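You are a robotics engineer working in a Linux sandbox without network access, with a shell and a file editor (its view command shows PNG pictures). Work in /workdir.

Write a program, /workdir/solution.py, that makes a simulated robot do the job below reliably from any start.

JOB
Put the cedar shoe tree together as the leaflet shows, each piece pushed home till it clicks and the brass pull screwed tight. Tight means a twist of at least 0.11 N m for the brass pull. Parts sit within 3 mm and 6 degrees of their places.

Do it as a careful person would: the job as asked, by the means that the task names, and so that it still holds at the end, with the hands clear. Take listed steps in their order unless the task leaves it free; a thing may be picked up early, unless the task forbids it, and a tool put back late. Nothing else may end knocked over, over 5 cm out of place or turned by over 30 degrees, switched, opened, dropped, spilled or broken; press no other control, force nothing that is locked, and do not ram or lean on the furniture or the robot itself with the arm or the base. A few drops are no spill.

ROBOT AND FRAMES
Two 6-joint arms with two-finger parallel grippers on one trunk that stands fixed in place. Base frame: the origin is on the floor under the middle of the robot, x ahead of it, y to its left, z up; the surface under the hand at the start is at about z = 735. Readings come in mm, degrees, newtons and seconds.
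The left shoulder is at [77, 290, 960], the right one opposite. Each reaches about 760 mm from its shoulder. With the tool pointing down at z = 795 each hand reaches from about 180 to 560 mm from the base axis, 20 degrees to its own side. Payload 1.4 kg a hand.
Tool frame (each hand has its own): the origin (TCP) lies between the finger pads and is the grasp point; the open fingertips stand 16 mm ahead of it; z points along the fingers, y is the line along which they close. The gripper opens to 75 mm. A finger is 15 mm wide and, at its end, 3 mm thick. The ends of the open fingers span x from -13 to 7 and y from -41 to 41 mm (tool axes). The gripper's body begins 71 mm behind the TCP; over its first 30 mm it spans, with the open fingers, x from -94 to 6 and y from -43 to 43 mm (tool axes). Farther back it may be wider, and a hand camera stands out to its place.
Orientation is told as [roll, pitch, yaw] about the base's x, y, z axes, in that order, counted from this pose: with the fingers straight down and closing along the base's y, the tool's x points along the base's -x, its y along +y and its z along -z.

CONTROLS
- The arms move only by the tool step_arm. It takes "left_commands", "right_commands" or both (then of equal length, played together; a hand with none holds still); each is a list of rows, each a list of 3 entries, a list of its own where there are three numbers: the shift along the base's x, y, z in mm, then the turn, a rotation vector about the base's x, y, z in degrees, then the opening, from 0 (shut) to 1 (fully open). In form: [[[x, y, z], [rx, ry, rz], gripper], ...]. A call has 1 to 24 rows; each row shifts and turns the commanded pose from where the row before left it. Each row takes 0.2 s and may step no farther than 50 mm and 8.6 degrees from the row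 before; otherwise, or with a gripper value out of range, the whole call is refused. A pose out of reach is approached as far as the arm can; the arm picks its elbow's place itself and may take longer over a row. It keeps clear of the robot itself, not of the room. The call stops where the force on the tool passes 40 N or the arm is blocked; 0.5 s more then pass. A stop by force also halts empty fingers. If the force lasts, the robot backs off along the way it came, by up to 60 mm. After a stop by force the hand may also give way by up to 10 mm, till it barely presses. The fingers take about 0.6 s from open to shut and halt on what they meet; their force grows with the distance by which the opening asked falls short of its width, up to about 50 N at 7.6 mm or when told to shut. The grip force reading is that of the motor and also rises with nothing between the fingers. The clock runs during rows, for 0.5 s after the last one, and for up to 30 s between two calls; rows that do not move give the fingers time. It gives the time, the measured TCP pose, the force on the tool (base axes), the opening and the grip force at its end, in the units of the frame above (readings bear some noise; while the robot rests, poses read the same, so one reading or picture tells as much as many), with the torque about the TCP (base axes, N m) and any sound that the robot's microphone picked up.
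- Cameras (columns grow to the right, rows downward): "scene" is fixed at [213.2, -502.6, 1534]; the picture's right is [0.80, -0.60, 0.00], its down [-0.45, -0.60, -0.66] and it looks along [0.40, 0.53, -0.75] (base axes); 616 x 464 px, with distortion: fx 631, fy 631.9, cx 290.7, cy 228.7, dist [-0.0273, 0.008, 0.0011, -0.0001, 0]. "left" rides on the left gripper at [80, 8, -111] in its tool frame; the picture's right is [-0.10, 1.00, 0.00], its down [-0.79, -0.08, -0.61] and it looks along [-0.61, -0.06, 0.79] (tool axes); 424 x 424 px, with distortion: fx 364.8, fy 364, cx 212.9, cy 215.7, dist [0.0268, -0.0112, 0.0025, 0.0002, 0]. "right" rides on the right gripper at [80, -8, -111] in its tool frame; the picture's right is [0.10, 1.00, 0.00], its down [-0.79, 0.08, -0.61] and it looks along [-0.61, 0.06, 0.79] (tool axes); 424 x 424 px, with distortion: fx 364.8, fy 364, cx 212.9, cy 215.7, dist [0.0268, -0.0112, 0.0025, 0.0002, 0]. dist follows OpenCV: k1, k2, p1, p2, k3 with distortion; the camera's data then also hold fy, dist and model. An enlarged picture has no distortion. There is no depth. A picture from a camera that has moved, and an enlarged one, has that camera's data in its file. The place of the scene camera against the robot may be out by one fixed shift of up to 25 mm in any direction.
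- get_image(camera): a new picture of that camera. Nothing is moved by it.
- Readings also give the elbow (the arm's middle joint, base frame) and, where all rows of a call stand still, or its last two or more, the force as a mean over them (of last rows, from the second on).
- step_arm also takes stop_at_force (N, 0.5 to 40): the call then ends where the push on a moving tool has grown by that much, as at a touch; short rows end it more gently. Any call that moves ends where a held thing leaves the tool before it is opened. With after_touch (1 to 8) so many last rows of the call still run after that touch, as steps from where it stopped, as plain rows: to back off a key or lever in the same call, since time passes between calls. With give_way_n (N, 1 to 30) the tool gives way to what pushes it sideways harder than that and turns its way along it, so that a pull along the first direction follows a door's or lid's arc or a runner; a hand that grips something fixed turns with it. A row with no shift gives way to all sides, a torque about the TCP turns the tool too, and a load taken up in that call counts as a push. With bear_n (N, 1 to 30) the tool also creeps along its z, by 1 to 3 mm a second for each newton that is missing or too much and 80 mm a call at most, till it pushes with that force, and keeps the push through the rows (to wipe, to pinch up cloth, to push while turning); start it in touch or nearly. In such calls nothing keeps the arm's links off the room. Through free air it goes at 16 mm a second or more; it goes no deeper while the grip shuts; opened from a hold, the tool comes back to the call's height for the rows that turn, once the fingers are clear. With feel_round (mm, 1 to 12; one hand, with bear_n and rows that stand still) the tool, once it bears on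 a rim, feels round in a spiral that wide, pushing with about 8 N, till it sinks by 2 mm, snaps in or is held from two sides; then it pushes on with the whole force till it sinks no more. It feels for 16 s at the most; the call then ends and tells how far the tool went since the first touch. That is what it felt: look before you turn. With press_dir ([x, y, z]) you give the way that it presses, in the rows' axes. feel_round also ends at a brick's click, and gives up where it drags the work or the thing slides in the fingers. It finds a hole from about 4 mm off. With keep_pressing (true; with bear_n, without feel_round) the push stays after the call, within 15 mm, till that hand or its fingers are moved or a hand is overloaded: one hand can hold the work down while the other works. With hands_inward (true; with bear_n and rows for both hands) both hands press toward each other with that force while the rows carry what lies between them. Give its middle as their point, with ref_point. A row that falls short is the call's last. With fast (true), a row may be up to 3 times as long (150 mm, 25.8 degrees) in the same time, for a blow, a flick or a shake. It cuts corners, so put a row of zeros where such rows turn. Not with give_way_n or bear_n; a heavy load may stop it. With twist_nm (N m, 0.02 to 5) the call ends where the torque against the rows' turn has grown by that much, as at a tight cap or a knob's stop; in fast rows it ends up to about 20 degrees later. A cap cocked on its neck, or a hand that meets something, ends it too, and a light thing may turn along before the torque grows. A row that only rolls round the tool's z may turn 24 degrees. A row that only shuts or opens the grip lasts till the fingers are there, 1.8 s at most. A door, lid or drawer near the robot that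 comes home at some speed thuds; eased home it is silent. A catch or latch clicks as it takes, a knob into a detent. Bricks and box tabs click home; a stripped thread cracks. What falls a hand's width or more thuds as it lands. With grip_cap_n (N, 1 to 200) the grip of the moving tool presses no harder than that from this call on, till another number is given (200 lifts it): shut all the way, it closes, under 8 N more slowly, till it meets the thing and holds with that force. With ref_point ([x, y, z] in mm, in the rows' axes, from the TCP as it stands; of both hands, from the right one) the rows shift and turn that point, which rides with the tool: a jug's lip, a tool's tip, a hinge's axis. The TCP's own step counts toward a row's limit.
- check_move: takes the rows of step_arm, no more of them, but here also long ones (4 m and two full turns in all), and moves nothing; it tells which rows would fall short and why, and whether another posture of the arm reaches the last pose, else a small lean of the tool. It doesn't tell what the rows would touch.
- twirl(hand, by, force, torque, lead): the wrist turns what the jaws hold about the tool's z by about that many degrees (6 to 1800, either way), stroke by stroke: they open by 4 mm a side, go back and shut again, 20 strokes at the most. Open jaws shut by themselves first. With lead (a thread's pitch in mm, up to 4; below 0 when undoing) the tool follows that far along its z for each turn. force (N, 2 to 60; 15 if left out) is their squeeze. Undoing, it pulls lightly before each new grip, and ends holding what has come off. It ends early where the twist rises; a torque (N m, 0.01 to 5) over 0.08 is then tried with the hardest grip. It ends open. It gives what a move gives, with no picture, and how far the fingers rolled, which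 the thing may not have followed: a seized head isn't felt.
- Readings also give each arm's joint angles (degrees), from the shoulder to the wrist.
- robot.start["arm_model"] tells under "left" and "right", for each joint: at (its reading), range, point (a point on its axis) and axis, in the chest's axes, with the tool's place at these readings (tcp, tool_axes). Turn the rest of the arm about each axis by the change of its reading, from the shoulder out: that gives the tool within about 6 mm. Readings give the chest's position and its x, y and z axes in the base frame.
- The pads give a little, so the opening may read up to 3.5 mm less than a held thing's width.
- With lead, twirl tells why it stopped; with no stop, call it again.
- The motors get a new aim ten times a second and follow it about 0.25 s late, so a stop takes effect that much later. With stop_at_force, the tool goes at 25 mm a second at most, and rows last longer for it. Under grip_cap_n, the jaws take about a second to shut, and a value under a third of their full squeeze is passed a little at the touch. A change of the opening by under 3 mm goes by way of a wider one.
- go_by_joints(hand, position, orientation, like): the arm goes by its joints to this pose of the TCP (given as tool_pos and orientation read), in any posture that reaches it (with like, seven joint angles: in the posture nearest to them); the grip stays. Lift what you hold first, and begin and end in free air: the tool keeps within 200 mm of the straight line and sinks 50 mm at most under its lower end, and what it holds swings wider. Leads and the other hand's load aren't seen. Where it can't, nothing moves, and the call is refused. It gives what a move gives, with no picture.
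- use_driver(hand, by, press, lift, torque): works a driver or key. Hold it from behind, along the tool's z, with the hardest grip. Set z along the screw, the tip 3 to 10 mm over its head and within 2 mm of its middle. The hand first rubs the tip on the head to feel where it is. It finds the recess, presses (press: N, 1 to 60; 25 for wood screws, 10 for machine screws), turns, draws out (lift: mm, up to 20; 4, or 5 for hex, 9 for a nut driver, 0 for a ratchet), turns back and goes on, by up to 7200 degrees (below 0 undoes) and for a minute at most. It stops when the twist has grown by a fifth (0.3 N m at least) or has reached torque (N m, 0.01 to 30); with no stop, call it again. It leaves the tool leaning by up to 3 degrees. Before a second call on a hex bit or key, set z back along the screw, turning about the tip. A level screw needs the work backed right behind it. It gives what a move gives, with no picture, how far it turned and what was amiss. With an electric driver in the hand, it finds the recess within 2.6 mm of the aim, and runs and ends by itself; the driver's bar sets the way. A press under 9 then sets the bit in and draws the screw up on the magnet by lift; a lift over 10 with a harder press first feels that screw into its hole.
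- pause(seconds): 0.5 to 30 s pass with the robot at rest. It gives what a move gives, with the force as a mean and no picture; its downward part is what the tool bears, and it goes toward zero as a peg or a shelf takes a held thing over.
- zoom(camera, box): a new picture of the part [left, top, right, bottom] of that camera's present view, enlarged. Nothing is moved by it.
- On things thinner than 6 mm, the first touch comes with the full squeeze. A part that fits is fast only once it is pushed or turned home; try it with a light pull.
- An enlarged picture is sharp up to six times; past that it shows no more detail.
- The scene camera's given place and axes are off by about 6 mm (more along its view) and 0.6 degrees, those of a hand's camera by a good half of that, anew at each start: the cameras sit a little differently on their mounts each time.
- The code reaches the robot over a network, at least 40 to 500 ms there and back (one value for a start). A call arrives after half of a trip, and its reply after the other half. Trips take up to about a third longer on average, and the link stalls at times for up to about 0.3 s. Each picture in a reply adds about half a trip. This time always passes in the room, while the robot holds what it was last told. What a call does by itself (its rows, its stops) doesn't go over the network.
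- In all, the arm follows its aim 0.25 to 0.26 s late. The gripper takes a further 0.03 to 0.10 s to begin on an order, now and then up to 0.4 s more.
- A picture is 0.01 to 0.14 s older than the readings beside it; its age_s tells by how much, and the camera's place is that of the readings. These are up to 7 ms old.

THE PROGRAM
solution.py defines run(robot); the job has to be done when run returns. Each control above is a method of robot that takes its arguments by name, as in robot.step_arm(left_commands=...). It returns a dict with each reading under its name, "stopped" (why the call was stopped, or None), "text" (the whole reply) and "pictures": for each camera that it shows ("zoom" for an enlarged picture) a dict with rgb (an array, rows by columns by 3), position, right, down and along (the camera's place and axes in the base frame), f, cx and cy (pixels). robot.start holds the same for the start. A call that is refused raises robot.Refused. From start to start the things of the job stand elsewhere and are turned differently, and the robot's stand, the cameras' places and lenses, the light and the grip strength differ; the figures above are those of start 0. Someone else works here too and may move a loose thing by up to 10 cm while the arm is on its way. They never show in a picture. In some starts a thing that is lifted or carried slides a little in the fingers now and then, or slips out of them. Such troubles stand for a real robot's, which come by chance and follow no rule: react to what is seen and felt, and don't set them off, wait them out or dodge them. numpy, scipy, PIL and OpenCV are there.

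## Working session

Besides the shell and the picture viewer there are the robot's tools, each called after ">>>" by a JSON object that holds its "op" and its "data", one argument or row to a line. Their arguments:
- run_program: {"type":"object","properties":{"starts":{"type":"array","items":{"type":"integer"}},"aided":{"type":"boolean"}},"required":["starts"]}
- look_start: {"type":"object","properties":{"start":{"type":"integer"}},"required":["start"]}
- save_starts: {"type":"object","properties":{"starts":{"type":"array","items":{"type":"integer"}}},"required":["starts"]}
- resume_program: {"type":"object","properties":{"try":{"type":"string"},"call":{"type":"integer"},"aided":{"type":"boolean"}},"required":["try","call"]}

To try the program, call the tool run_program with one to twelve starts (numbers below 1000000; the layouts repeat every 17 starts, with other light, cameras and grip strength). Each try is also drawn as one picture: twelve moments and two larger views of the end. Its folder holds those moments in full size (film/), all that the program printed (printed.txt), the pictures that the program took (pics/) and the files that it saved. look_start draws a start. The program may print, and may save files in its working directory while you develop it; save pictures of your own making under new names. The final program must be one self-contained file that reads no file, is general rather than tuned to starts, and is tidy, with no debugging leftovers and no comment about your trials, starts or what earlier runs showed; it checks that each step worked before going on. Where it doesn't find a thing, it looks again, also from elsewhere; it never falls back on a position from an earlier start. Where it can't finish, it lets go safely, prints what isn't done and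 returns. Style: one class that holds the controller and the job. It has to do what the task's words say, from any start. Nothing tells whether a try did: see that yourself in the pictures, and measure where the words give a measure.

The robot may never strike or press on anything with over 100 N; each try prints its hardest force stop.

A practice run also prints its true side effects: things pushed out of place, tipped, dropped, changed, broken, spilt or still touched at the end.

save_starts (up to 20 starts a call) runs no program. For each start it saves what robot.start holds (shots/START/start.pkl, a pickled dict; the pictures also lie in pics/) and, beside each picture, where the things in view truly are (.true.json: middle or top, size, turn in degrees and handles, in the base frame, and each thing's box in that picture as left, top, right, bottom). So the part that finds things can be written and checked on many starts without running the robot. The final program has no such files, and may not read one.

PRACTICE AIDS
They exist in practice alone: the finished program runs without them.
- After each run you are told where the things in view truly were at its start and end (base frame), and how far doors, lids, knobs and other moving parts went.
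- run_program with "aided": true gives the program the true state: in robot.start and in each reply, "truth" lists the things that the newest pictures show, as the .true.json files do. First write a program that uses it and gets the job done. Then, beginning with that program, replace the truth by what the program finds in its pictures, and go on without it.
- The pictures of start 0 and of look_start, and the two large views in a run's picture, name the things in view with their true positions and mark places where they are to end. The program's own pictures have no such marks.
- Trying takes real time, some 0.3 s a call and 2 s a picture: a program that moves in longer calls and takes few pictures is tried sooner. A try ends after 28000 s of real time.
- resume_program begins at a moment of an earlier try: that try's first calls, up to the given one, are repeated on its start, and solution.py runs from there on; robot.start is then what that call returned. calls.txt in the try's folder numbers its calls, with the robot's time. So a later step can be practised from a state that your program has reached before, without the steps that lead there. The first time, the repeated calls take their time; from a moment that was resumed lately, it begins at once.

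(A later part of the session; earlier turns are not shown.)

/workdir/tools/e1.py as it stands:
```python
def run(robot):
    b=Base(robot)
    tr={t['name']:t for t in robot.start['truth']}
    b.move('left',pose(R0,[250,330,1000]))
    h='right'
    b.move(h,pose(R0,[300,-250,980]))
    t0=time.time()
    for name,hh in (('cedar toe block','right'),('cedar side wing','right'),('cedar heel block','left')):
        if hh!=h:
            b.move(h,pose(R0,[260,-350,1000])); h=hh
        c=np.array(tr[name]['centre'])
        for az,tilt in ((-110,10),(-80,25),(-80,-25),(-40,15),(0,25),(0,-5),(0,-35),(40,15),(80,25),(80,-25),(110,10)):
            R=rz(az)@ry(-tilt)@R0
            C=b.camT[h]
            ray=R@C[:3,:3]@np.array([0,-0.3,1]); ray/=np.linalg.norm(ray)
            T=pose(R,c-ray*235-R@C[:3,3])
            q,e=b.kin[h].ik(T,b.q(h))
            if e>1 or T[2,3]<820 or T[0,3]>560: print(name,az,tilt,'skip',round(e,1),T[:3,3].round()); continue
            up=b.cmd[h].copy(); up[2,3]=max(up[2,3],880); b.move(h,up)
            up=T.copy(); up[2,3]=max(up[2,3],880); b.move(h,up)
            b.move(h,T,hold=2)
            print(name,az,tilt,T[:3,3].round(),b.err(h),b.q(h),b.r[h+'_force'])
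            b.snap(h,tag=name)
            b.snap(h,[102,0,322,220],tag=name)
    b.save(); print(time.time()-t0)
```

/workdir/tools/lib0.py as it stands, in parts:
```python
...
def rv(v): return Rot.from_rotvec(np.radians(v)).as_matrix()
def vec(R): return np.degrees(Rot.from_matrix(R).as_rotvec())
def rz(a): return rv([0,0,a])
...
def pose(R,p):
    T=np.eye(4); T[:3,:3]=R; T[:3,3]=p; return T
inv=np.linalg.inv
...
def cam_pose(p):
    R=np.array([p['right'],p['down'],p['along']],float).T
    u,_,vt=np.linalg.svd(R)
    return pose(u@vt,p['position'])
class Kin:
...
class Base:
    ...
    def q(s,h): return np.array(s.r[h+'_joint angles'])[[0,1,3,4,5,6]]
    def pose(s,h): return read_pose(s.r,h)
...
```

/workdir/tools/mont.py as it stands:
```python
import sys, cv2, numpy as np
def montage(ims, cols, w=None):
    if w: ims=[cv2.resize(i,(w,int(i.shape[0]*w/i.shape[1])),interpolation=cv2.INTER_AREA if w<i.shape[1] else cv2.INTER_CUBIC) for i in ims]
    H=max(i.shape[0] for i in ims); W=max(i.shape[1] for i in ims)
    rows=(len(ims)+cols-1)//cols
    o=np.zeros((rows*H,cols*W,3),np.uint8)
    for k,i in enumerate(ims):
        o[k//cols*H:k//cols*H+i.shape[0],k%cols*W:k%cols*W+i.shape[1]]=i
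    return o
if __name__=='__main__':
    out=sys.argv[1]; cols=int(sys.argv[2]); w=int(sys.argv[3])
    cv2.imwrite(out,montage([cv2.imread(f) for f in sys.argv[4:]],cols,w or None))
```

View /workdir/scratch/a.png

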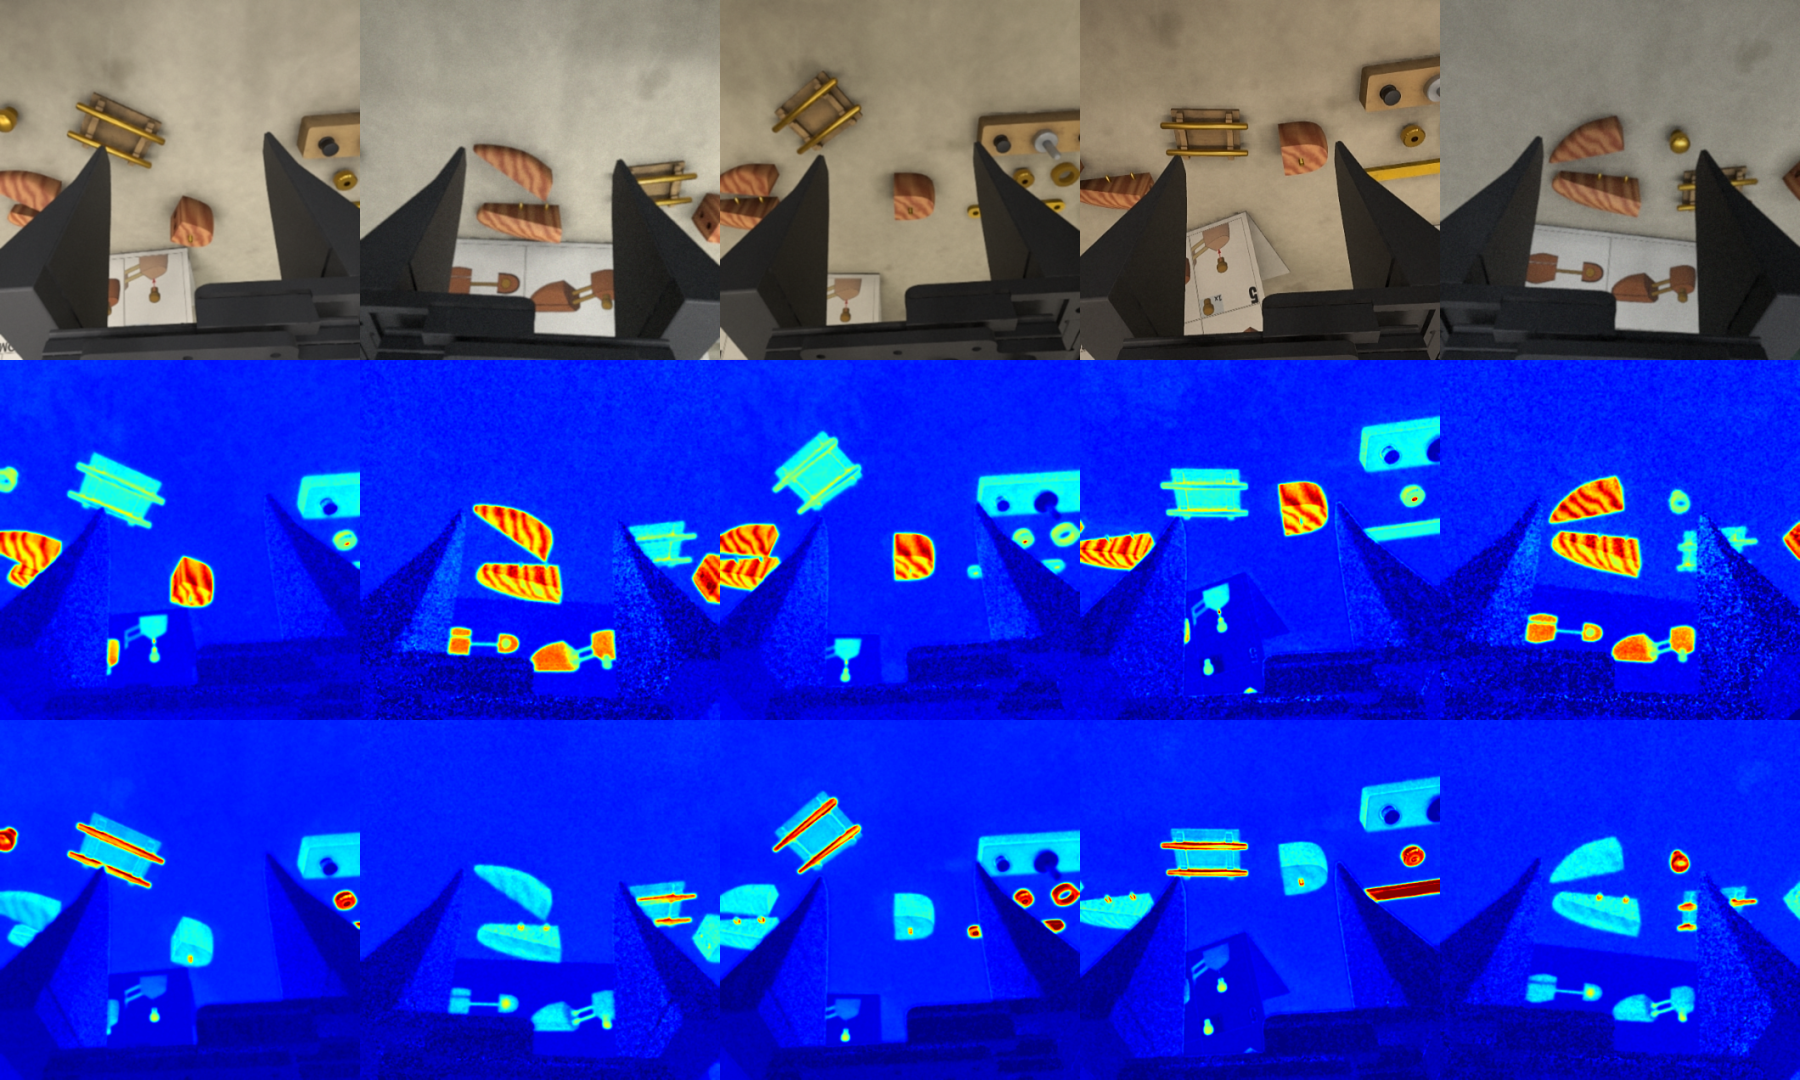

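```bash
cd /workdir; cat > tools/model_fit.py <<'E'
import sys,pickle,glob,json; sys.path.insert(0,'tools')
from lib0 import *
from mont import montage
import scipy.sparse as sp, scipy.sparse.linalg as spl
from scipy.ndimage import map_coordinates, gaussian_filter1d
NAMES={'cedar toe block':'toe','cedar side wing':'wing','cedar heel block':'heel'}
class View:
    def __init__(s,p):
        s.p=p; s.rgb=p['rgb'].astype(np.float32); s.f=p['f']; s.fy=p.get('fy',p['f']); s.c=np.array([p['cx'],p['cy']]); s.d=p.get('dist')
        im=cv2.GaussianBlur(s.rgb,(0,0),0.8)+6; L=np.log(im); u=L[...,0]-L[...,1]; v=L[...,1]-L[...,2]
        m=(u<np.percentile(u,10)+0.14)&(im[...,1]>70)&(u>-0.03)
        s.u0,s.v0=np.median(u[m]),np.median(v[m]); s.u=u-s.u0; s.v=v-s.v0; s.g=im[...,1]; s.g0=np.median(s.g[m])
        s.a=s.rgb[...,0]-np.exp(s.u0)*s.rgb[...,1]
        s.wood=(s.u>0.24)&(s.v<0.55)
    def px(s,X):
        x=X[:,:2]/X[:,2:]
        if s.d is not None:
            k1,k2,p1,p2=s.d[:4]; r=(x**2).sum(1); a,b=x.T
            x=x*(1+k1*r+k2*r*r)[:,None]+np.c_[2*p1*a*b+p2*(r+2*a*a),p1*(r+2*b*b)+2*p2*a*b]
        return x*[s.f,s.fy]+s.c
def samp(img,P): return map_coordinates(img,[P[...,1],P[...,0]],order=1,mode='nearest')
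def tf(T,X): return X@T[:3,:3].T+T[:3,3]
def init_models():
    M={}
    xs=np.array([0,12,24,36,48,60,72,83,92,100,107,112,116,118.])
    yo=np.interp(xs,[0,30,45,60,75,88,98,106,112,116,118],[23.5,26,26.5,26,22,17,12,6,0,-6,-12])
    top=np.interp(xs,[0,105,118],[49.5,21,13]); sh=np.interp(xs,[0,118],[33,12])
    V=[];F=[];rings=[]
    def ring(P,fix):
        i0=len(V); 
        for k,p in enumerate(P):
            V.append(p); f=list(fix); 
            if k==0: f[0]=1
            F.append(f)
        rings.append(list(range(i0,len(V))))
    ring(np.c_[xs,yo-2,0*xs],[0,0,1]); ring(np.c_[xs,yo,sh*0.55],[0,0,0]); ring(np.c_[xs,yo,sh],[0,0,0])
    ring(np.c_[xs,np.interp(xs,[0,100,118],[7.5,0,-13]),top+np.interp(xs,[0,100,118],[2.5,2,0])],[0,0,0])
    ring(np.c_[xs*116/118,0*xs-15,top],[0,1,0])
    ring(np.array([[0,-15,0],[116,-15,0.]]),[0,1,1])
    M['toe']=(np.array(V),np.array(F,bool),rings)
    V=[];F=[];rings=[]
    xs=np.array([0,10,20,30,40,50,60,70,79,87,94,99,104.])
    yo=-16-np.interp(xs,[0,20,40,55,70,85,95,104],[18,23,25,24,20,13,7,0.5]); top=np.interp(xs,[0,97,104],[49,21,15]); sh=np.interp(xs,[0,104],[30,13])
    ring(np.c_[xs,yo+1.5*(xs<100),0*xs],[0,0,1]); ring(np.c_[xs,yo,sh*0.5],[0,0,0]); ring(np.c_[xs,yo,sh*0.85],[0,0,0]); ring(np.c_[xs,yo+2.5*(xs<100),sh*1.1],[0,0,0])
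    ring(np.c_[xs,0*xs-16,top],[0,1,0]); ring(np.array([[0,-16,0],[103,-16,0.]]),[0,1,1])
    M['wing']=(np.array(V),np.array(F,bool),rings)
    V=[];F=[];rings=[]
    for z,w,l in((0,24,55),(8,25.7,58),(17,26.5,59),(28,26,58.5),(39,24.3,56),(50,21.5,52)):
        a=np.radians([0,15,30,45,60,75,90])
        P=np.vstack([[[0,w*.97,z],[-12,w,z]],np.c_[-(l-30)-30*np.sin(a),w*np.cos(a),z+0*a]])
        ring(P,[0,0,1])
    M['heel']=(np.array(V),np.array(F,bool),rings)
    return M
def full(name,V): return np.vstack([V,V*[1,-1,1]]) if name=='heel' else V
def contour(v,T,V,step=5):
    P=v.px(tf(T,V)); h=cv2.convexHull(P.astype(np.float32),returnPoints=False,clockwise=False)[:,0]
    a,b=h,np.roll(h,-1); d=P[b]-P[a]; L=np.linalg.norm(d,axis=1); cum=np.r_[0,np.cumsum(L)]
    s=np.arange(step/2,cum[-1],step); k=np.searchsorted(cum,s)-1; t=(s-cum[k])/L[k]
    n=np.c_[d[k,1],-d[k,0]]/L[k][:,None]
    X=V[a[k]]*(1-t)[:,None]+V[b[k]]*t[:,None]
    return a[k],b[k],t,X,v.px(tf(T,X)),n
def edges(v,P,n,rng):
    s=np.arange(-rng-3,rng+3.01,0.5); Q=P[:,None]+n[:,None]*s[None,:,None]
    a=samp(v.a,Q); u=samp(v.u,Q); vv=samp(v.v,Q); g=samp(v.g,Q)
    d=-gaussian_filter1d(a,1.6,axis=1,order=1)
    sc=d[:,6:-6]*((u[:,:-12]>0.24)&(vv[:,:-12]<0.55)&(u[:,12:]<0.10)&(vv[:,12:]<0.2)&(g[:,12:]>0.42*v.g0))*np.exp(-0.5*(s[6:-6]/rng)**2)
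    k=sc.argmax(1); i=np.arange(len(P)); ok=sc[i,k]>0.5; k=k+6
    d0,d1,d2=d[i,k-1],d[i,k],d[i,k+1]; off=s[k]+0.5*np.clip(0.5*(d0-d2)/(d0-2*d1+d2-1e-9),-1,1)
    E=P+n*off[:,None]; H,W=v.a.shape
    ok&=(E.min(1)>4)&(E[:,0]<W-5)&(E[:,1]<H-5)
    return off,ok
def planar(x): return pose(rz(x[2]),[x[0],x[1],735])
def load():
    views=[];cams={};truth={}
    for d in sorted(glob.glob('runs/00[45]_*')+sys.argv[2:]):
        log=pickle.load(open(d+'/log.pkl','rb')); s=int(d.split('start')[1])
        for c in('scene','left','right'):
            for t in json.load(open(f'shots/{s}/pics/000_{c}.true.json'))['things']:
                if t['name'] in NAMES: truth[(s,NAMES[t['name']])]=t
        for e in log:
            key=(d,e['cam'],tuple(np.round(e['pic']['position'],0)))
            cams.setdefault(key,cam_pose(e['pic'])); v=View(e['pic']); v.key=key; v.start=s; v.tag=e['tag']; v.e=e; views.append(v)
    return views,cams,truth
def solve(views,cams,cams0,objs,objs0,M,rng,shape,smooth=0.3):
    idx={};N=0
    for k in cams: idx[k]=N;N+=6
    for k in objs: idx[k]=N;N+=3
    for k in M: idx[k]=N;N+=M[k][0].size
    R=[];C=[];D=[];res=[];row=0;stat={k:[] for k in M}
    def add(cols,vals,r):
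        nonlocal row
        R.append(np.repeat(np.arange(row,row+len(r)),cols.shape[1]));C.append(cols.ravel());D.append(vals.ravel());res.append(r);row+=len(r)
    for v in views:
        v.dbg=[]
        for name in M:
            if (v.start,name) not in objs: continue
            O=planar(objs[v.start,name]); Tc=inv(cams[v.key]); T=Tc@O; V=full(name,M[name][0]); nv=len(M[name][0])
            if tf(T,V)[:,2].min()<30: continue
            c=v.px(tf(T,V.mean(0)[None]))[0]
            if abs(c[0]-v.c[0])>3*v.f or c.min()<-60 or c[0]>v.a.shape[1]+60 or c[1]>v.a.shape[0]+60: continue
            a,b,t,X,P,n=contour(v,T,V); Xc=tf(T,X); mm=Xc[:,2].mean()/v.f
            off,ok=edges(v,P,n,max(1.5,rng/mm))
            v.dbg.append((P,n,off,ok))
            if ok.sum()<10: continue
            a,b,t,X,Xc,n,off=[q[ok] for q in(a,b,t,X,Xc,n,off)]
            G=np.c_[n,-(n*Xc[:,:2]).sum(1)/Xc[:,2]]*(v.f/Xc[:,2:])*mm; r=off*mm
            stat[name].append(r)
            w=1/np.sqrt(1+(r/(0.25*rng+0.05))**2)/max(0.15,mm*0.7)
            Go=G@T[:3,:3]; Gw=G@Tc[:3,:3]
            J=np.c_[-G,-np.cross(Xc,G)*np.pi/180,Gw[:,:2],np.cross(X,Go)[:,2]*np.pi/180]
            cols=np.tile(np.r_[idx[v.key]+np.arange(6),idx[v.start,name]+np.arange(3)],(len(r),1))
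            if shape:
                for vi,tt in((a,1-t),(b,t)):
                    sg=np.where(vi[:,None]>=nv,[1,-1,1],1)
                    J=np.c_[J,Go*sg*tt[:,None]*~M[name][1][vi%nv]]; cols=np.c_[cols,idx[name]+3*(vi%nv)[:,None]+np.arange(3)]
            add(cols,J*w[:,None],r*w)
    for k in cams:
        E=inv(cams[k])@cams0[k]; sg=np.array([6,6,10,.6,.6,.6]) if k[1]=='scene' else np.array([15,15,15,4,4,4.])
        add((idx[k]+np.arange(6))[:,None],(0.5/sg)[:,None],0.5*np.r_[E[:3,3],vec(E[:3,:3])]/sg)
    for k in objs:
        sg=np.array([3,3,3.])
        add((idx[k]+np.arange(3))[:,None],(1/sg)[:,None],(objs0[k]-objs[k])/sg)
    for k,(V,F,rings) in M.items():
        add((idx[k]+np.arange(V.size))[:,None],np.full((V.size,1),1.5),np.zeros(V.size))
        if shape:
            for rg in rings:
                rg=np.array(rg)
                if len(rg)<4: continue
                tri=np.c_[rg[:-3],rg[1:-2],rg[2:-1],rg[3:]]; cf=np.array([1,-3,3,-1.])
                for ax in range(3):
                    add(idx[k]+3*tri+ax,smooth*cf*~F[tri,ax],-smooth*(V[tri,ax]@cf))
    A=sp.csr_matrix((np.concatenate(D),(np.concatenate(R),np.concatenate(C))),shape=(row,N)); r=np.concatenate(res)
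    x=np.linalg.solve((A.T@A).toarray(),A.T@r)
    for k in cams: d=x[idx[k]:idx[k]+6]; cams[k]=cams[k]@pose(rv(d[3:]),d[:3])
    for k in objs: objs[k]=objs[k]+x[idx[k]:idx[k]+3]
    for k in M: M[k][0][...]+=x[idx[k]:idx[k]+M[k][0].size].reshape(-1,3)*~M[k][1]
    return {k:(sum(map(len,s)),round(float(np.median(np.abs(np.concatenate(s)))),3),round(float(np.concatenate(s).std()),3)) for k,s in stat.items()}
def draw(views,fn):
    ims=[]
    for v in views:
        im=np.ascontiguousarray(v.p['rgb'][...,::-1])
        for P,n,off,ok in v.dbg:
            for p,o in zip(P,ok): cv2.circle(im,tuple(np.round(p*4).astype(int)),6,(0,255,0) if o else (255,0,255),-1,cv2.LINE_AA,2)
        ims.append(cv2.resize(im,(240,200),interpolation=cv2.INTER_AREA))
    cv2.imwrite(fn,montage(ims,8))
if __name__=='__main__':
    views,cams,truth=load(); cams0=dict(cams); M=init_models(); objs={}
    for (s,name),t in truth.items():
        yaw=t['yaw']+{'toe':90,'wing':-43,'heel':-90}[name]; c={'toe':[59,0,0],'wing':[50,-28,0],'heel':[-29,0,0]}[name]
        objs[s,name]=np.r_[(np.array(t['centre'])-rz(yaw)@c)[:2],yaw]
    objs0=dict(objs)
    # coarse: turn each camera so that the tagged part's silhouette overlaps best
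    done=set()
    for v in views:
        if v.key in done or v.tag not in NAMES: continue
        done.add(v.key); name=NAMES[v.tag]
        m=np.zeros(v.a.shape,np.float32); pad=100
        for nm in M:
            X=tf(inv(cams[v.key])@planar(objs[v.start,nm]),full(nm,M[nm][0]))
            if X[:,2].min()>30 and (nm==name or v.d is not None) and np.abs(X[:,:2]/X[:,2:]).max()<1: cv2.fillConvexPoly(m,cv2.convexHull(v.px(X).astype(np.int32)),1)
        W=cv2.copyMakeBorder(v.wood.astype(np.float32)*2-1,pad,pad,pad,pad,0,value=0)
        sc=cv2.matchTemplate(W,m,cv2.TM_CCORR); y,x=np.unravel_index(sc.argmax(),sc.shape)
        cams[v.key]=cams[v.key]@pose(rv(np.degrees([(y-pad)/v.f,-(x-pad)/v.f,0])),[0,0,0])
    for rng,shape in [(8,0)]*5+[(5,0)]*3+[(4,1)]*6+[(2,1)]*8+[(1,1)]*10+[(0.6,1)]*10:
        st=solve(views,cams,cams0,objs,objs0,M,rng,shape)
    print(st)
    for k in objs: print(k,np.round(objs[k]-objs0[k],1),end='; ')
    draw([v for v in views if v.d is None and v.tag in NAMES],'scratch/a.png')
    pickle.dump((cams,cams0,objs,objs0,M),open('scratch/fit1.pkl','wb'))
    for k in M: V=full(k,M[k][0]); print(k,V.min(0).round(1),V.max(0).round(1))
E
time python3 tools/model_fit.py
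```

```text
{'toe': (3900, 0.051, 0.146), 'wing': (2618, 0.037, 0.114), 'heel': (3227, 0.065, 0.222)}
(6, 'toe') [  4.5   1.7 -11.4]; (6, 'wing') [2.4 0.9 2.8]; (6, 'heel') [ -8.2  -3.1 -24. ]; (1, 'toe') [  6.6  -1.  -11. ]; (1, 'wing') [ 1.6 -0.1  3.2]; (1, 'heel') [ -8.5   1.5 -22.8]; (13, 'toe') [  5.7   0.  -11.6]; (13, 'wing') [ 3.1 -0.1  2.3]; (13, 'heel') [ -8.8  -0.3 -23.9]; (14, 'toe') [  4.5   0.6 -12.1]; (14, 'wing') [2.3 2.3 1.7]; (14, 'heel') [ -7.4  -2.5 -25.1]; (2, 'toe') [  4.4   0.3 -11.5]; (2, 'wing') [4.7 2.2 3. ]; (2, 'heel') [ -9.5  -2.8 -24.1]; (7, 'toe') [  5.6  -0.7 -11. ]; (7, 'wing') [ 3.  -1.8  2.9]; (7, 'heel') [ -9.    2.3 -22.6]; (8, 'toe') [  5.4  -1.1 -11.1]; (8, 'wing') [ 3.2 -1.9  2.7]; (8, 'heel') [ -8.8   3.  -22.7]; (9, 'toe') [  4.4   0.9 -11.4]; (9, 'wing') [4.  1.7 2.3]; (9, 'heel') [ -9.1  -3.  -23.3]; toe [  0. -15.   0.] [119.1  38.6  52.2]
wing [  0.  -41.3   0. ] [105.2 -15.7  48.8]
heel [-59.3 -26.6   0. ] [ 0.  26.6 50. ]
numpy/_core/fromnumeric.py:3860: RuntimeWarning: Mean of empty slice.
  return _methods._mean(a, axis=axis, dtype=dtype,
numpy/_core/_methods.py:144: RuntimeWarning: invalid value encountered in divide
  ret = ret.dtype.type(ret / rcount)

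real	0m12.141s
user	0m10.814s
sys	0m0.910s
```

View /workdir/scratch/a.png

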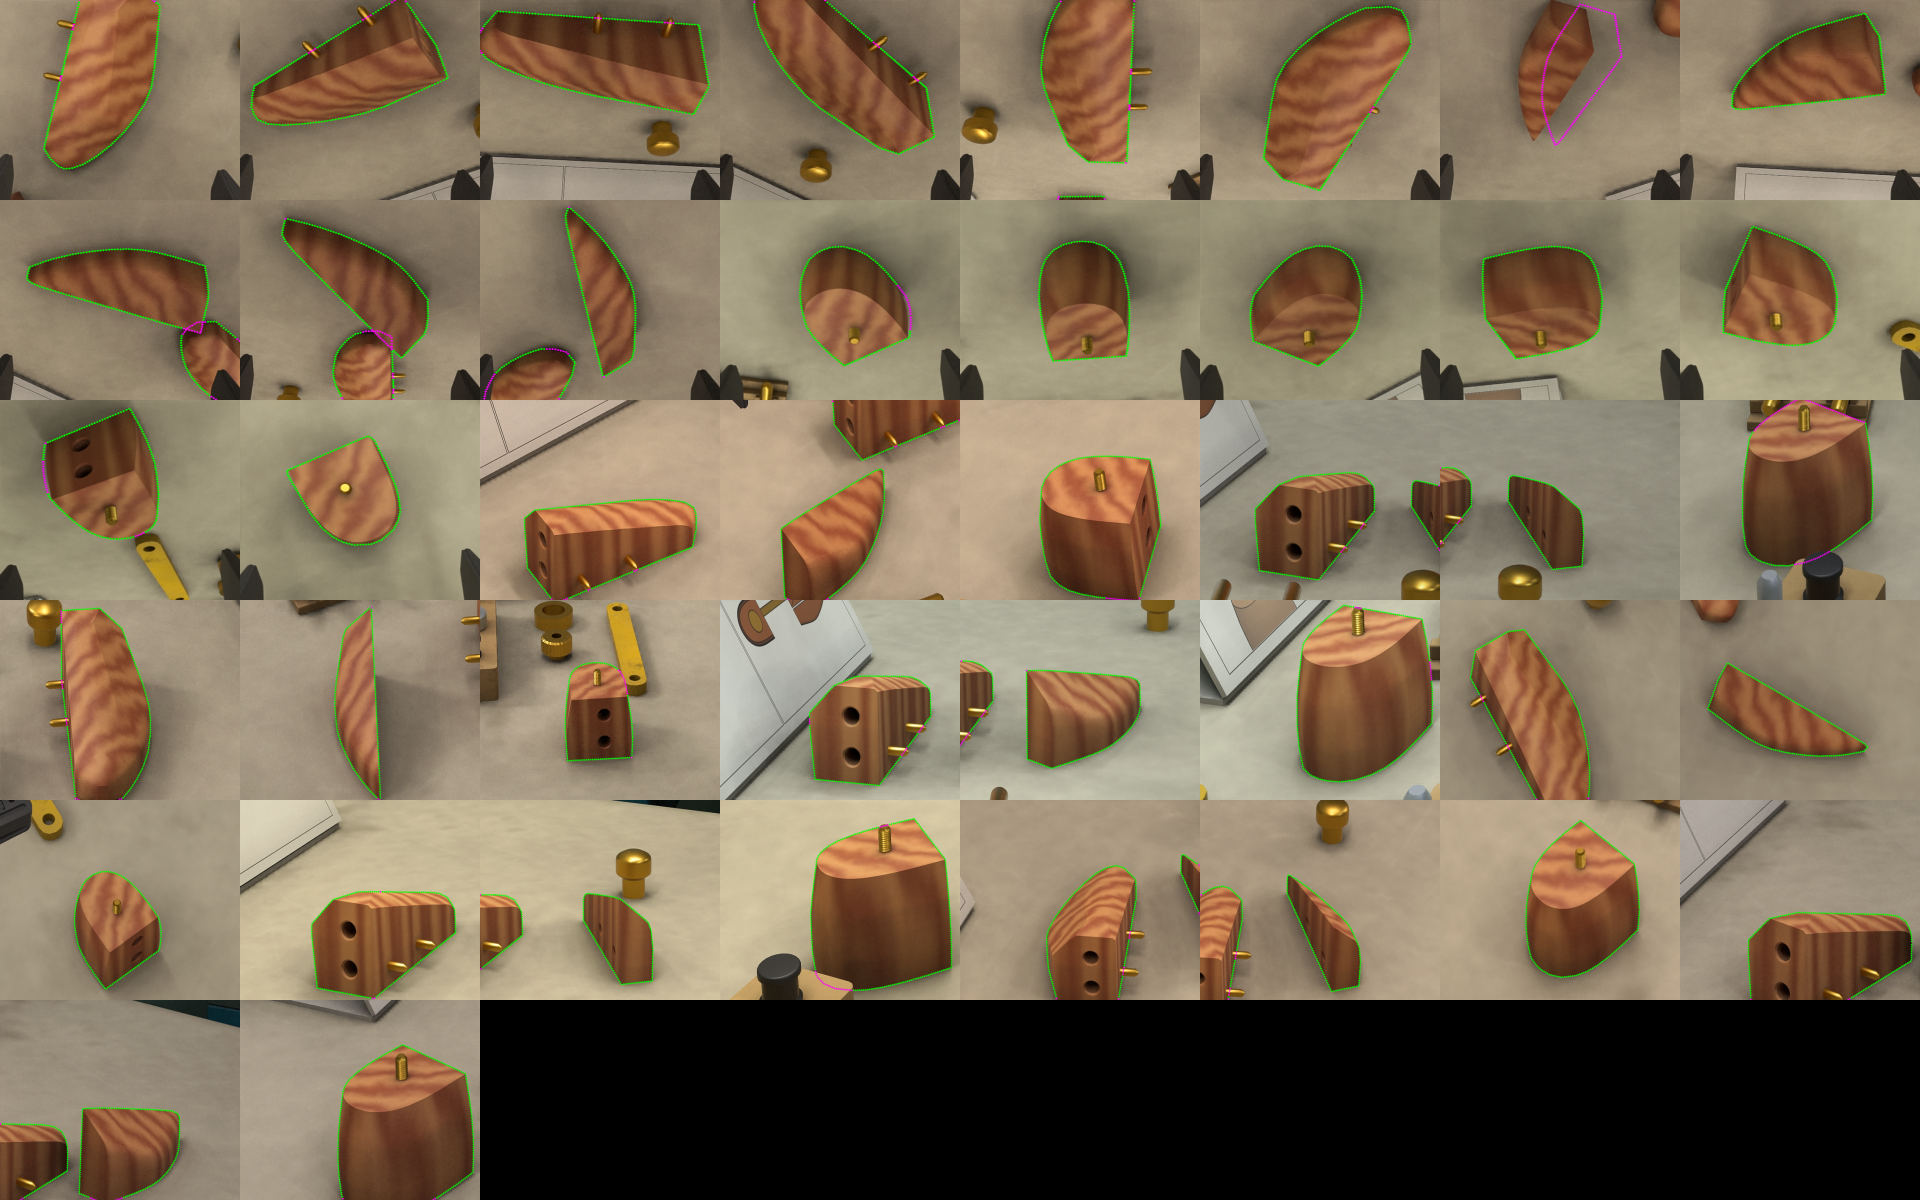

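```bash
cd /workdir; cat > tools/model_fit2.py <<'E'
import sys; sys.path.insert(0,'tools')
from model_fit import *
views,_,truth=load()
cams,cams0,objs,objs0,M=pickle.load(open('scratch/fit1.pkl','rb'))
def recentre():
    for name in M:
        ks=[k for k in objs if k[1]==name]
        d=np.mean([np.r_[(rz(-objs[k][2])@np.r_[objs[k][:2]-objs0[k][:2],0])[:2],objs[k][2]-objs0[k][2]] for k in ks],0)
        for k in ks: objs0[k]=objs0[k]+np.r_[(rz(objs[k][2])@np.r_[d[:2],0])[:2],d[2]]
for k in objs:
    if k[1]=='toe': objs0[k][2]=-90
# lost view
for v in views:
    if v.d is None and v.tag=='cedar side wing' and v.key[1]=='right':
        m=np.zeros(v.a.shape,np.float32); pad=150
        X=tf(inv(cams[v.key])@planar(objs[v.start,'wing']),M['wing'][0]); cv2.fillConvexPoly(m,cv2.convexHull(v.px(X).astype(np.int32)),1)
        W=cv2.copyMakeBorder(v.wood.astype(np.float32)*2-1,pad,pad,pad,pad,0,value=0)
        sc=cv2.matchTemplate(W,m,cv2.TM_CCORR); y,x=np.unravel_index(sc.argmax(),sc.shape)
        cams[v.key]=cams[v.key]@pose(rv(np.degrees([(y-pad)/v.f,-(x-pad)/v.f,0])),[0,0,0]); break
for rng,shape in [(6,0)]*5+[(3,0)]*3+[(2,1)]*8+[(1,1)]*10+[(0.6,1)]*25:
    st=solve(views,cams,cams0,objs,objs0,M,rng,shape,0.15); recentre()
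print(st)
for k in objs: print(k,np.round(objs[k]-objs0[k],1),end='; ')
print()
for k in objs:
    if k[0]==6: t=truth[k]; print(k,'centre in part',(inv(planar(objs0[k]))@np.r_[t['centre'],1]).round(1),'yaw off',objs0[k][2]-t['yaw'])
pickle.dump((cams,cams0,objs,objs0,M),open('scratch/fit2.pkl','wb'))
for k in M: V=full(k,M[k][0]); print(k,V.min(0).round(1),V.max(0).round(1))
np.set_printoptions(suppress=True,linewidth=200)
for k in cams:
    if k[1]!='scene':
        E=cams[k]@inv(cams0[k]); print(k[1],cams0[k][:3,3].round(),(cams[k][:3,3]-cams0[k][:3,3]).round(1),vec(E[:3,:3]).round(1))
# plan drawing
im=np.full((900,1500,3),255,np.uint8); S=6
for k,o in(('toe',0),('wing',0),('heel',-20)):
    V=full(k,M[k][0])+[o,0,0]
    for rg in M[k][2]:
        cv2.polylines(im,[np.int32(np.c_[V[rg,0]*S+520,300-V[rg,1]*S])],False,(0,0,200) if k=='wing' else (0,0,0),1,cv2.LINE_AA)
        cv2.polylines(im,[np.int32(np.c_[V[rg,0]*S+520,890-V[rg,2]*S])],False,(0,0,200) if k=='wing' else (0,0,0),1,cv2.LINE_AA)
for x in range(-80,121,10): cv2.putText(im,str(x),(x*S+510,575),0,.4,(200,0,0))
for y in range(-40,41,10): cv2.putText(im,str(y),(1300,305-y*S),0,.4,(200,0,0))
for y in range(0,51,10): cv2.putText(im,str(y),(1300,895-y*S),0,.4,(200,0,0))
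cv2.imwrite('scratch/b.png',im[:,:1350])
ims=[]
for name,o,a,b,n,sz in(('toe',[0,30,55],[0,-1,0],[0,0,-1],[-1,0,0],(50,55)),('heel',[0,-25,55],[0,1,0],[0,0,-1],[1,0,0],(50,55)),('wing',[10,-16,55],[1,0,0],[0,0,-1],[0,1,0],(50,55))):
    L=[]
    for v in views:
        if v.d is not None or NAMES.get(v.tag)!=name: continue
        T=inv(cams[v.key])@planar(objs[v.start,name]); c=inv(T)[:3,3]-o; cs=c@n/np.linalg.norm(c)
        if cs>0.15: L.append((cs,v,T))
    for cs,v,T in sorted(L,key=lambda x:-x[0])[:4]:
        gx,gy=np.meshgrid(np.arange(sz[0]*8)/8,np.arange(sz[1]*8)/8)
        P=v.px(tf(T,o+gx.reshape(-1,1)*a+gy.reshape(-1,1)*b)).reshape(*gx.shape,2).astype(np.float32)
        r=cv2.remap(np.clip(v.rgb[...,::-1]*1.5,0,255).astype(np.uint8),P[...,0],P[...,1],cv2.INTER_CUBIC)
        for x in range(0,sz[0],5): cv2.line(r,(x*8,0),(x*8,6),(0,255,0))
        for x in range(0,sz[1],5): cv2.line(r,(0,x*8),(6,x*8),(0,255,0))
        ims.append(r)
cv2.imwrite('scratch/a.png',montage(ims,4))
E
time python3 tools/model_fit2.py 2>&1 | grep -v -i warn
```

```text
  return _methods._mean(a, axis=axis, dtype=dtype,
  ret = ret.dtype.type(ret / rcount)
{'toe': (3831, 0.048, 0.143), 'wing': (2748, 0.037, 0.115), 'heel': (3229, 0.066, 0.214)}
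(6, 'toe') [ 0.1 -0.2  0. ]; (6, 'wing') [-0.2 -0.6  0.2]; (6, 'heel') [ 0.1  0.5 -0.3]; (1, 'toe') [ 0.6 -0.3  0. ]; (1, 'wing') [-1.   1.1  0.3]; (1, 'heel') [ 0.2 -0.9  0.5]; (13, 'toe') [ 0.3 -0.2 -0.1]; (13, 'wing') [-0.  -0.  -0.3]; (13, 'heel') [ 0.  -0.1 -0.4]; (14, 'toe') [-0.4 -0.1 -0.5]; (14, 'wing') [-0.5 -0.  -0.7]; (14, 'heel') [ 0.6  0.6 -1.5]; (2, 'toe') [-0.4  0.2 -0.1]; (2, 'wing') [ 0.7 -0.4  0.4]; (2, 'heel') [-0.6 -0.1 -0.4]; (7, 'toe') [0.4 0.5 0.4]; (7, 'wing') [-0.2  0.   0.2]; (7, 'heel') [-0.5 -0.8  1. ]; (8, 'toe') [0.  0.2 0.2]; (8, 'wing') [ 0.  -0.5 -0.1]; (8, 'heel') [-0.2  0.2  0.7]; (9, 'toe') [-0.5 -0.1  0.1]; (9, 'wing') [ 0.8 -0.9 -0.2]; (9, 'heel') [-0.8  0.6  0.4]; 
(6, 'toe') centre in part [57.5 12.5 26.   1. ] yaw off 78.35671230317871
(6, 'wing') centre in part [ 50.2 -27.4  24.    1. ] yaw off -40.63586888070077
(6, 'heel') centre in part [-30.8   1.7  25.    1. ] yaw off -113.93096791695311
toe [  0. -15.   0.] [118.9  38.6  52.4]
wing [  0.  -41.3   0. ] [105.2 -15.8  48.7]
heel [-59.3 -26.6   0. ] [ 0.  26.6 50. ]
right [ 495.  -71. 1000.] [-7.  -2.1  4.1] [ 1.3 -3.2 -0. ]
right [389.  33. 956.] [-6.4  2.  -0.6] [ 2.4 -2.2  0.3]
right [332. -57. 929.] [-6.1 -0.4 -1.5] [ 2.4 -1.8  0.7]
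right [ 397. -143.  955.] [-6.9 -0.7 -3.8] [ 2.  -1.9  0.7]
right [ 477. -216.  929.] [-4.8 -2.2 -0.8] [ 1.4 -2.2  0.6]
right [ 548. -163.  961.] [-5.5 -4.2 -0.7] [ 1.6 -2.1  0.2]
right [ 374. -101.  953.] [-6.   0.4  0.4] [ 2.1 -2.6  0.6]
right [ 318. -193.  925.] [-6.4 -0.6 -2.1] [ 1.8 -2.5  0.8]
right [ 382. -279.  953.] [-6.  -3.4 -3.2] [ 1.6 -2.4  0.6]
right [ 463. -351.  926.] [-4.1 -4.7 -0.6] [ 1.1 -2.7  0.5]
right [ 535. -298.  964.] [-4.2 -6.4  0.8] [ 1.3 -2.4  0.2]
left [567. 324. 967.] [ 2.7 -2.6 -0.6] [ 1.3  0.6 -1.7]
left [497. 380. 925.] [ 1.5 -3.1 -1. ] [ 1.3  0.4 -1.5]
left [418. 308. 953.] [2.7 2.1 1.6] [ 2.   1.3 -1.6]
left [349. 220. 927.] [0.1 3.9 0.6] [ 2.7  1.9 -1.7]
left [407. 130. 954.] [-9.7 -0.7 -3.9] [ 3.   0.6 -2.1]
left [482.  46. 929.] [-7.5  8.2  2.3] [-0.4  1.8 -2.3]
left [513. 226. 996.] [-6.8 -6.  -2.1] [ 1.2  0.1 -2. ]
real	0m11.841s
user	0m11.251s
sys	0m0.735s
```

View /workdir/scratch/a.png

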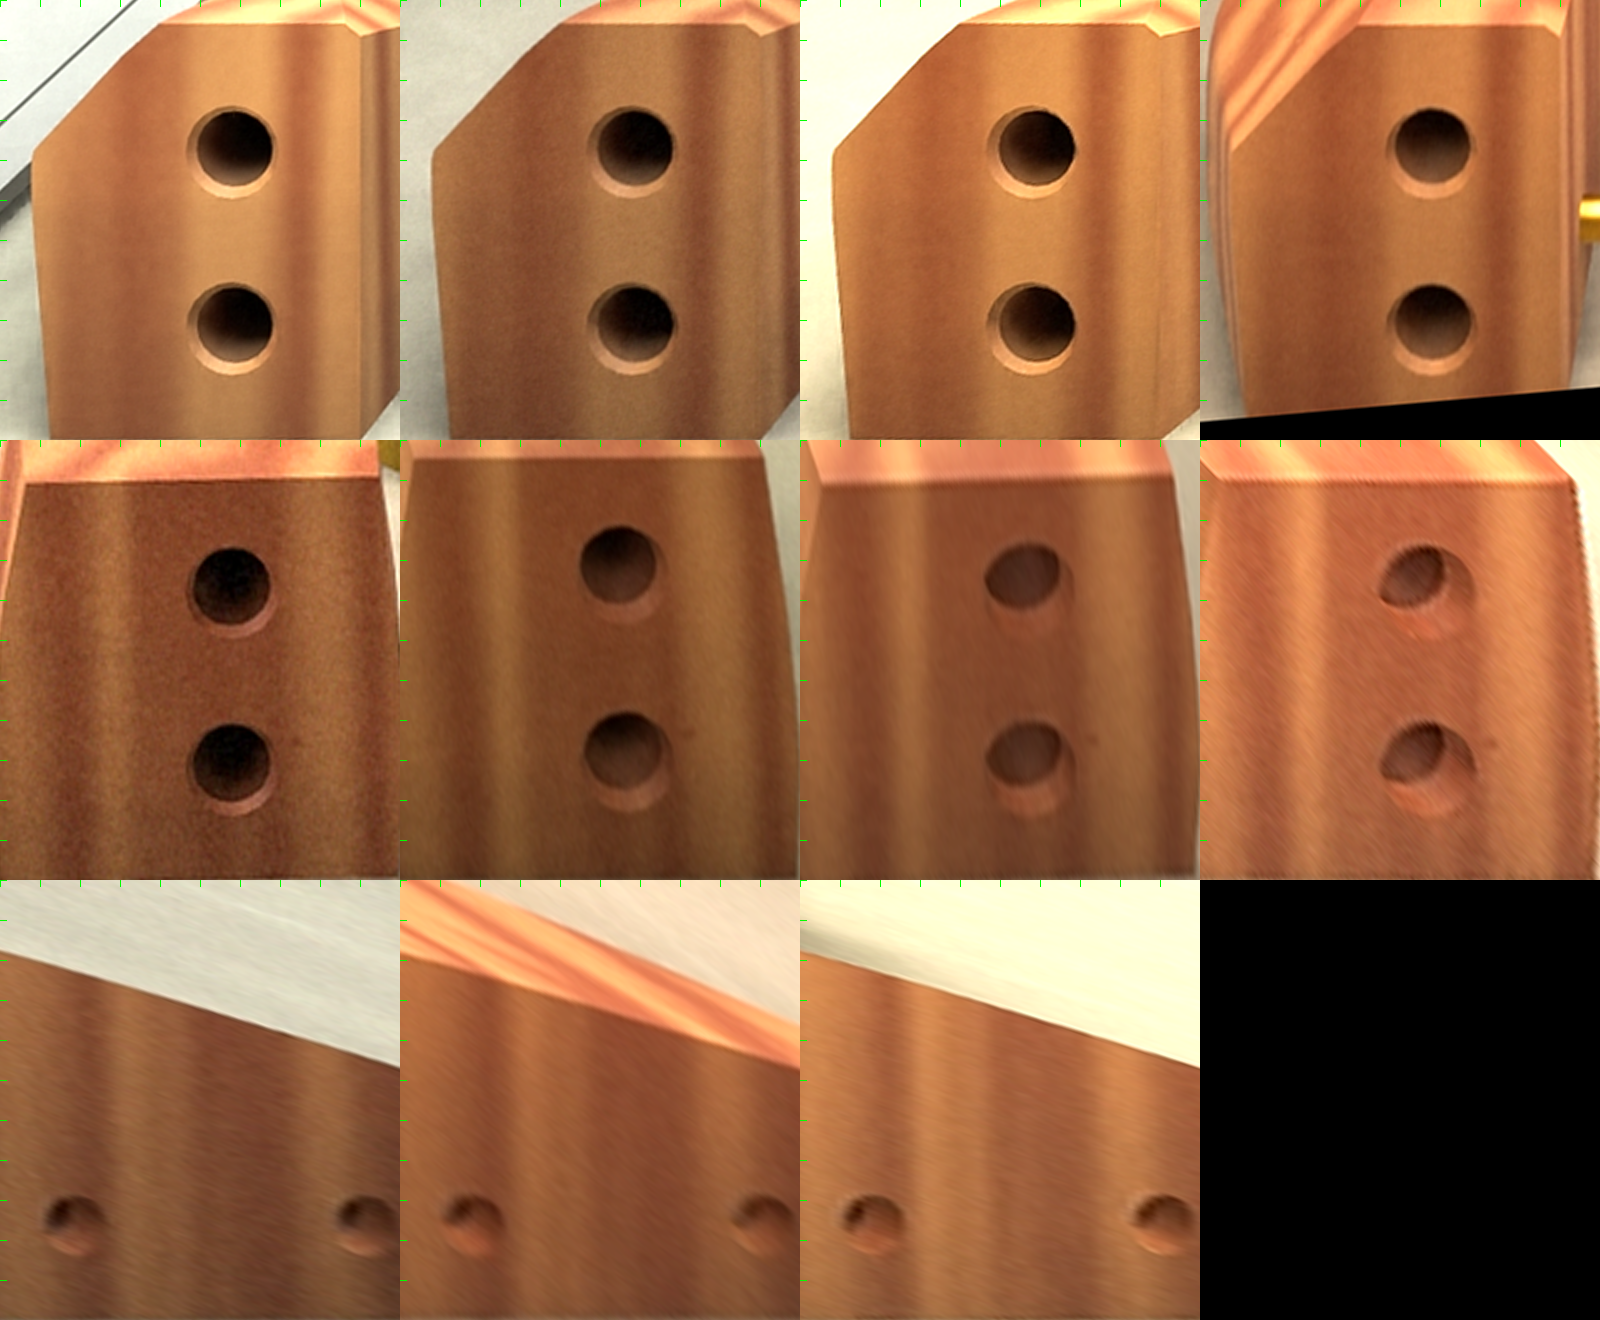

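View /workdir/scratch/b.png

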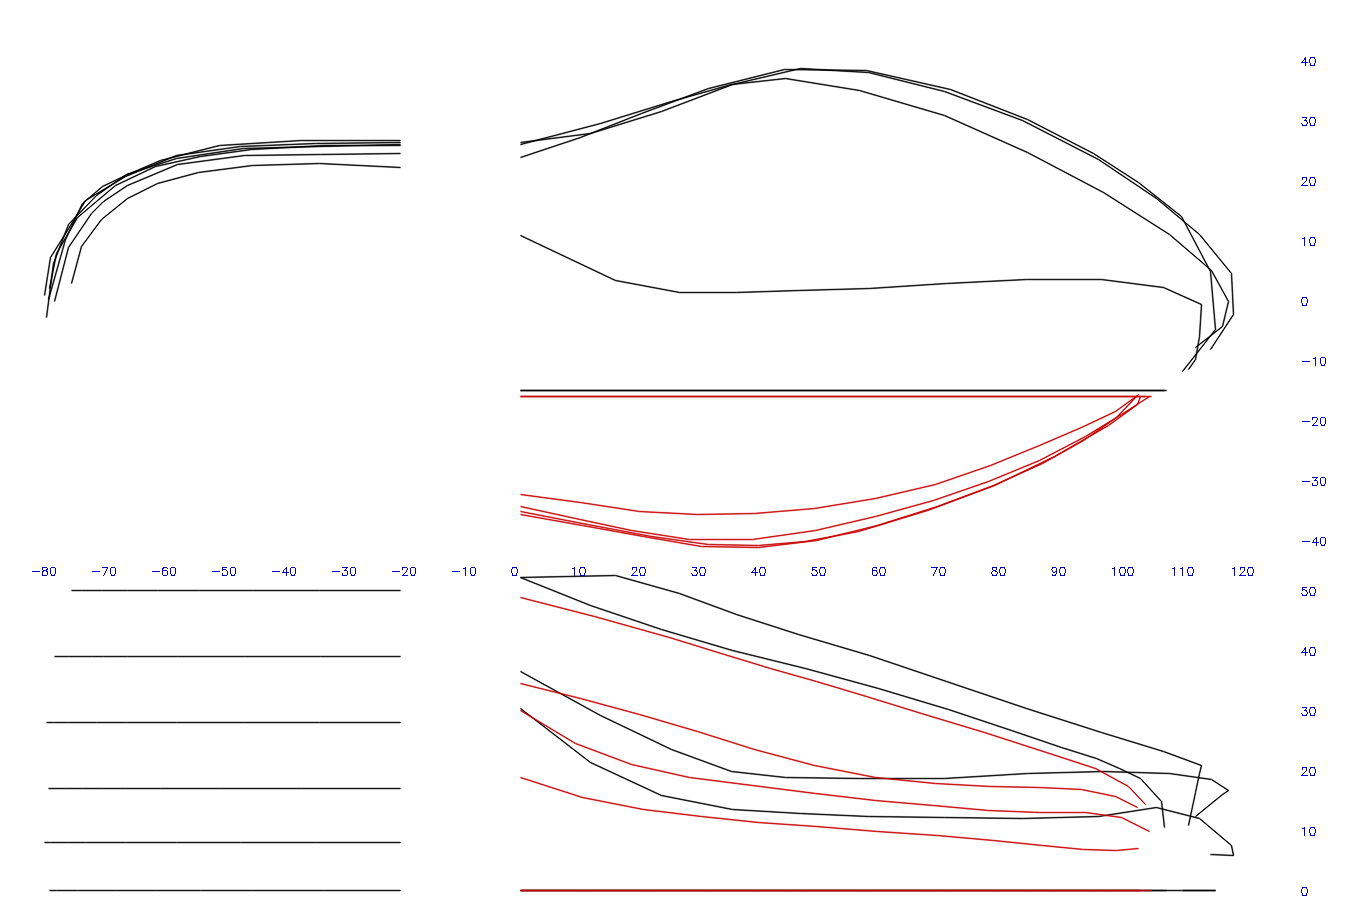

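```bash
cd /workdir; sed -i "s/^def full(name,V): .*/def full(name,V): return np.vstack([V,V*[1,-1,1]]) if name=='heel' and len(V)<60 else V/" tools/model_fit.py; cat > tools/model_fit3.py <<'E'
import sys,warnings; sys.path.insert(0,'tools'); warnings.simplefilter('ignore')
from model_fit import *
from scipy.optimize import least_squares
np.set_printoptions(suppress=True,linewidth=200)
views,_,truth=load()
cams,cams0,objs,objs0,M=pickle.load(open('scratch/fit2.pkl','rb'))
V,F,rings=M['heel']; V2=[];F2=[];r2=[]
for rg in rings:
    P=np.vstack([V[rg[:-1]],[V[rg[-1]]*[1,0,1]],(V[rg[:-1]]*[1,-1,1])[::-1]]); f=np.tile([False,False,True],(len(P),1)); f[[0,-1],0]=True
    r2.append(list(range(len(V2),len(V2)+len(P)))); V2+=list(P); F2+=list(f)
M['heel']=(np.array(V2),np.array(F2),r2)
def recentre():
    for name in M:
        ks=[k for k in objs if k[1]==name]
        d=np.mean([np.r_[(rz(-objs[k][2])@np.r_[objs[k][:2]-objs0[k][:2],0])[:2],objs[k][2]-objs0[k][2]] for k in ks],0)
        for k in ks: objs0[k]=objs0[k]+np.r_[(rz(objs[k][2])@np.r_[d[:2],0])[:2],d[2]]
for rng,shape in [(3,1)]*12+[(2,1)]*10+[(1,1)]*10+[(0.6,1)]*25:
    st=solve(views,cams,cams0,objs,objs0,M,rng,shape,0.15); recentre()
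print(st)
for k in objs:
    if k[1]=='heel': print(k,np.round(objs[k]-objs0[k],1),end='; ')
print()
for k in objs:
    if k[0]==6: t=truth[k]; print(k,'centre in part',(inv(planar(objs0[k]))@np.r_[t['centre'],1]).round(1),'yaw off',objs0[k][2]-t['yaw'])
pickle.dump((cams,cams0,objs,objs0,M),open('scratch/fit3.pkl','wb'))
V=M['heel'][0]; print(V.min(0),V.max(0)); print(V[M['heel'][2][0]].round(1)[:,:2].T); print(V[M['heel'][2][-1]].round(1)[:,:2].T)
ims=[]
def rect(name,o,a,b,n,sz,mn=0.15,S=10,k=3):
    L=[]
    for v in views:
        if v.d is not None or NAMES.get(v.tag)!=name: continue
        T=inv(cams[v.key])@planar(objs[v.start,name]); c=inv(T)[:3,3]-o; cs=c@n/np.linalg.norm(c)
        if mn<0: cs=abs(cs)
        if cs>abs(mn): L.append((cs,v,T))
    for cs,v,T in sorted(L,key=lambda x:-x[0])[:k]:
        gx,gy=np.meshgrid(np.arange(sz[0]*S)/S,np.arange(sz[1]*S)/S)
        P=v.px(tf(T,o+gx.reshape(-1,1)*a+gy.reshape(-1,1)*b)).reshape(*gx.shape,2).astype(np.float32)
        r=cv2.remap(np.clip(v.rgb[...,::-1]*1.3,0,255).astype(np.uint8),P[...,0],P[...,1],cv2.INTER_CUBIC)
        for x in range(0,sz[0],5):
            for y in range(0,sz[1],5): cv2.circle(r,(x*S,y*S),1,(0,255,0),-1)
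        ims.append(r)
rect('heel',[0,-25,45],[0,1,0],[0,0,-1],[1,0,0],(50,40),k=4)
rect('toe',[10,-5,12],[1,0,0],[0,-1,0],[0,0,1],(50,30),k=4)
rect('heel',[-40,20,50],[1,0,0],[0,-1,0],[0,0,1],(50,40),k=2)
rect('heel',[-23,25,70],[0,-1,0],[0,0,-1],[1,0,0],(50,40),-.2,k=2)
cv2.imwrite('scratch/a.png',montage(ims,4))
E
time python3 tools/model_fit3.py
```

```text
{'toe': (3821, 0.048, 0.138), 'wing': (2754, 0.034, 0.118), 'heel': (3259, 0.041, 0.111)}
(6, 'heel') [-0.4  0.2 -0.3]; (1, 'heel') [ 0.2 -0.6 -0.1]; (13, 'heel') [ 0.  -0.2 -0.5]; (14, 'heel') [ 0.7  0.8 -0. ]; (2, 'heel') [-0.5 -0.  -0.5]; (7, 'heel') [-0.4 -1.   0.6]; (8, 'heel') [-0.   0.   0.5]; (9, 'heel') [-0.8  0.6  0.2]; 
(6, 'toe') centre in part [58. 13. 26.  1.] yaw off 78.2741794387503
(6, 'wing') centre in part [ 51.  -27.4  24.    1. ] yaw off -40.66212770654689
(6, 'heel') centre in part [-31.4   1.4  25.    1. ] yaw off -113.49666597413466
[-58.92387726 -26.87010213   0.        ] [ 0.         26.49238594 50.        ]
[[  0.  -13.6 -25.  -34.2 -42.6 -49.9 -54.4 -57.3 -58.3 -57.1 -53.6 -48.3 -42.1 -35.5 -25.9 -13.6   0. ]
 [ 23.8  25.3  25.4  24.3  21.9  17.3  12.6   6.8  -0.   -7.1 -13.3 -18.3 -21.6 -23.6 -25.1 -25.8 -26. ]]
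[[  0.  -11.8 -23.8 -33.  -40.1 -45.5 -50.4 -53.3 -54.7 -53.1 -49.4 -45.  -40.3 -34.2 -25.3 -13.5   0. ]
 [ 21.4  22.3  22.1  21.   19.2  16.4  12.2   7.1  -0.1  -7.5 -12.8 -16.3 -18.6 -20.3 -21.6 -22.3 -22.6]]
real	0m15.402s
user	0m14.739s
sys	0m0.875s
```

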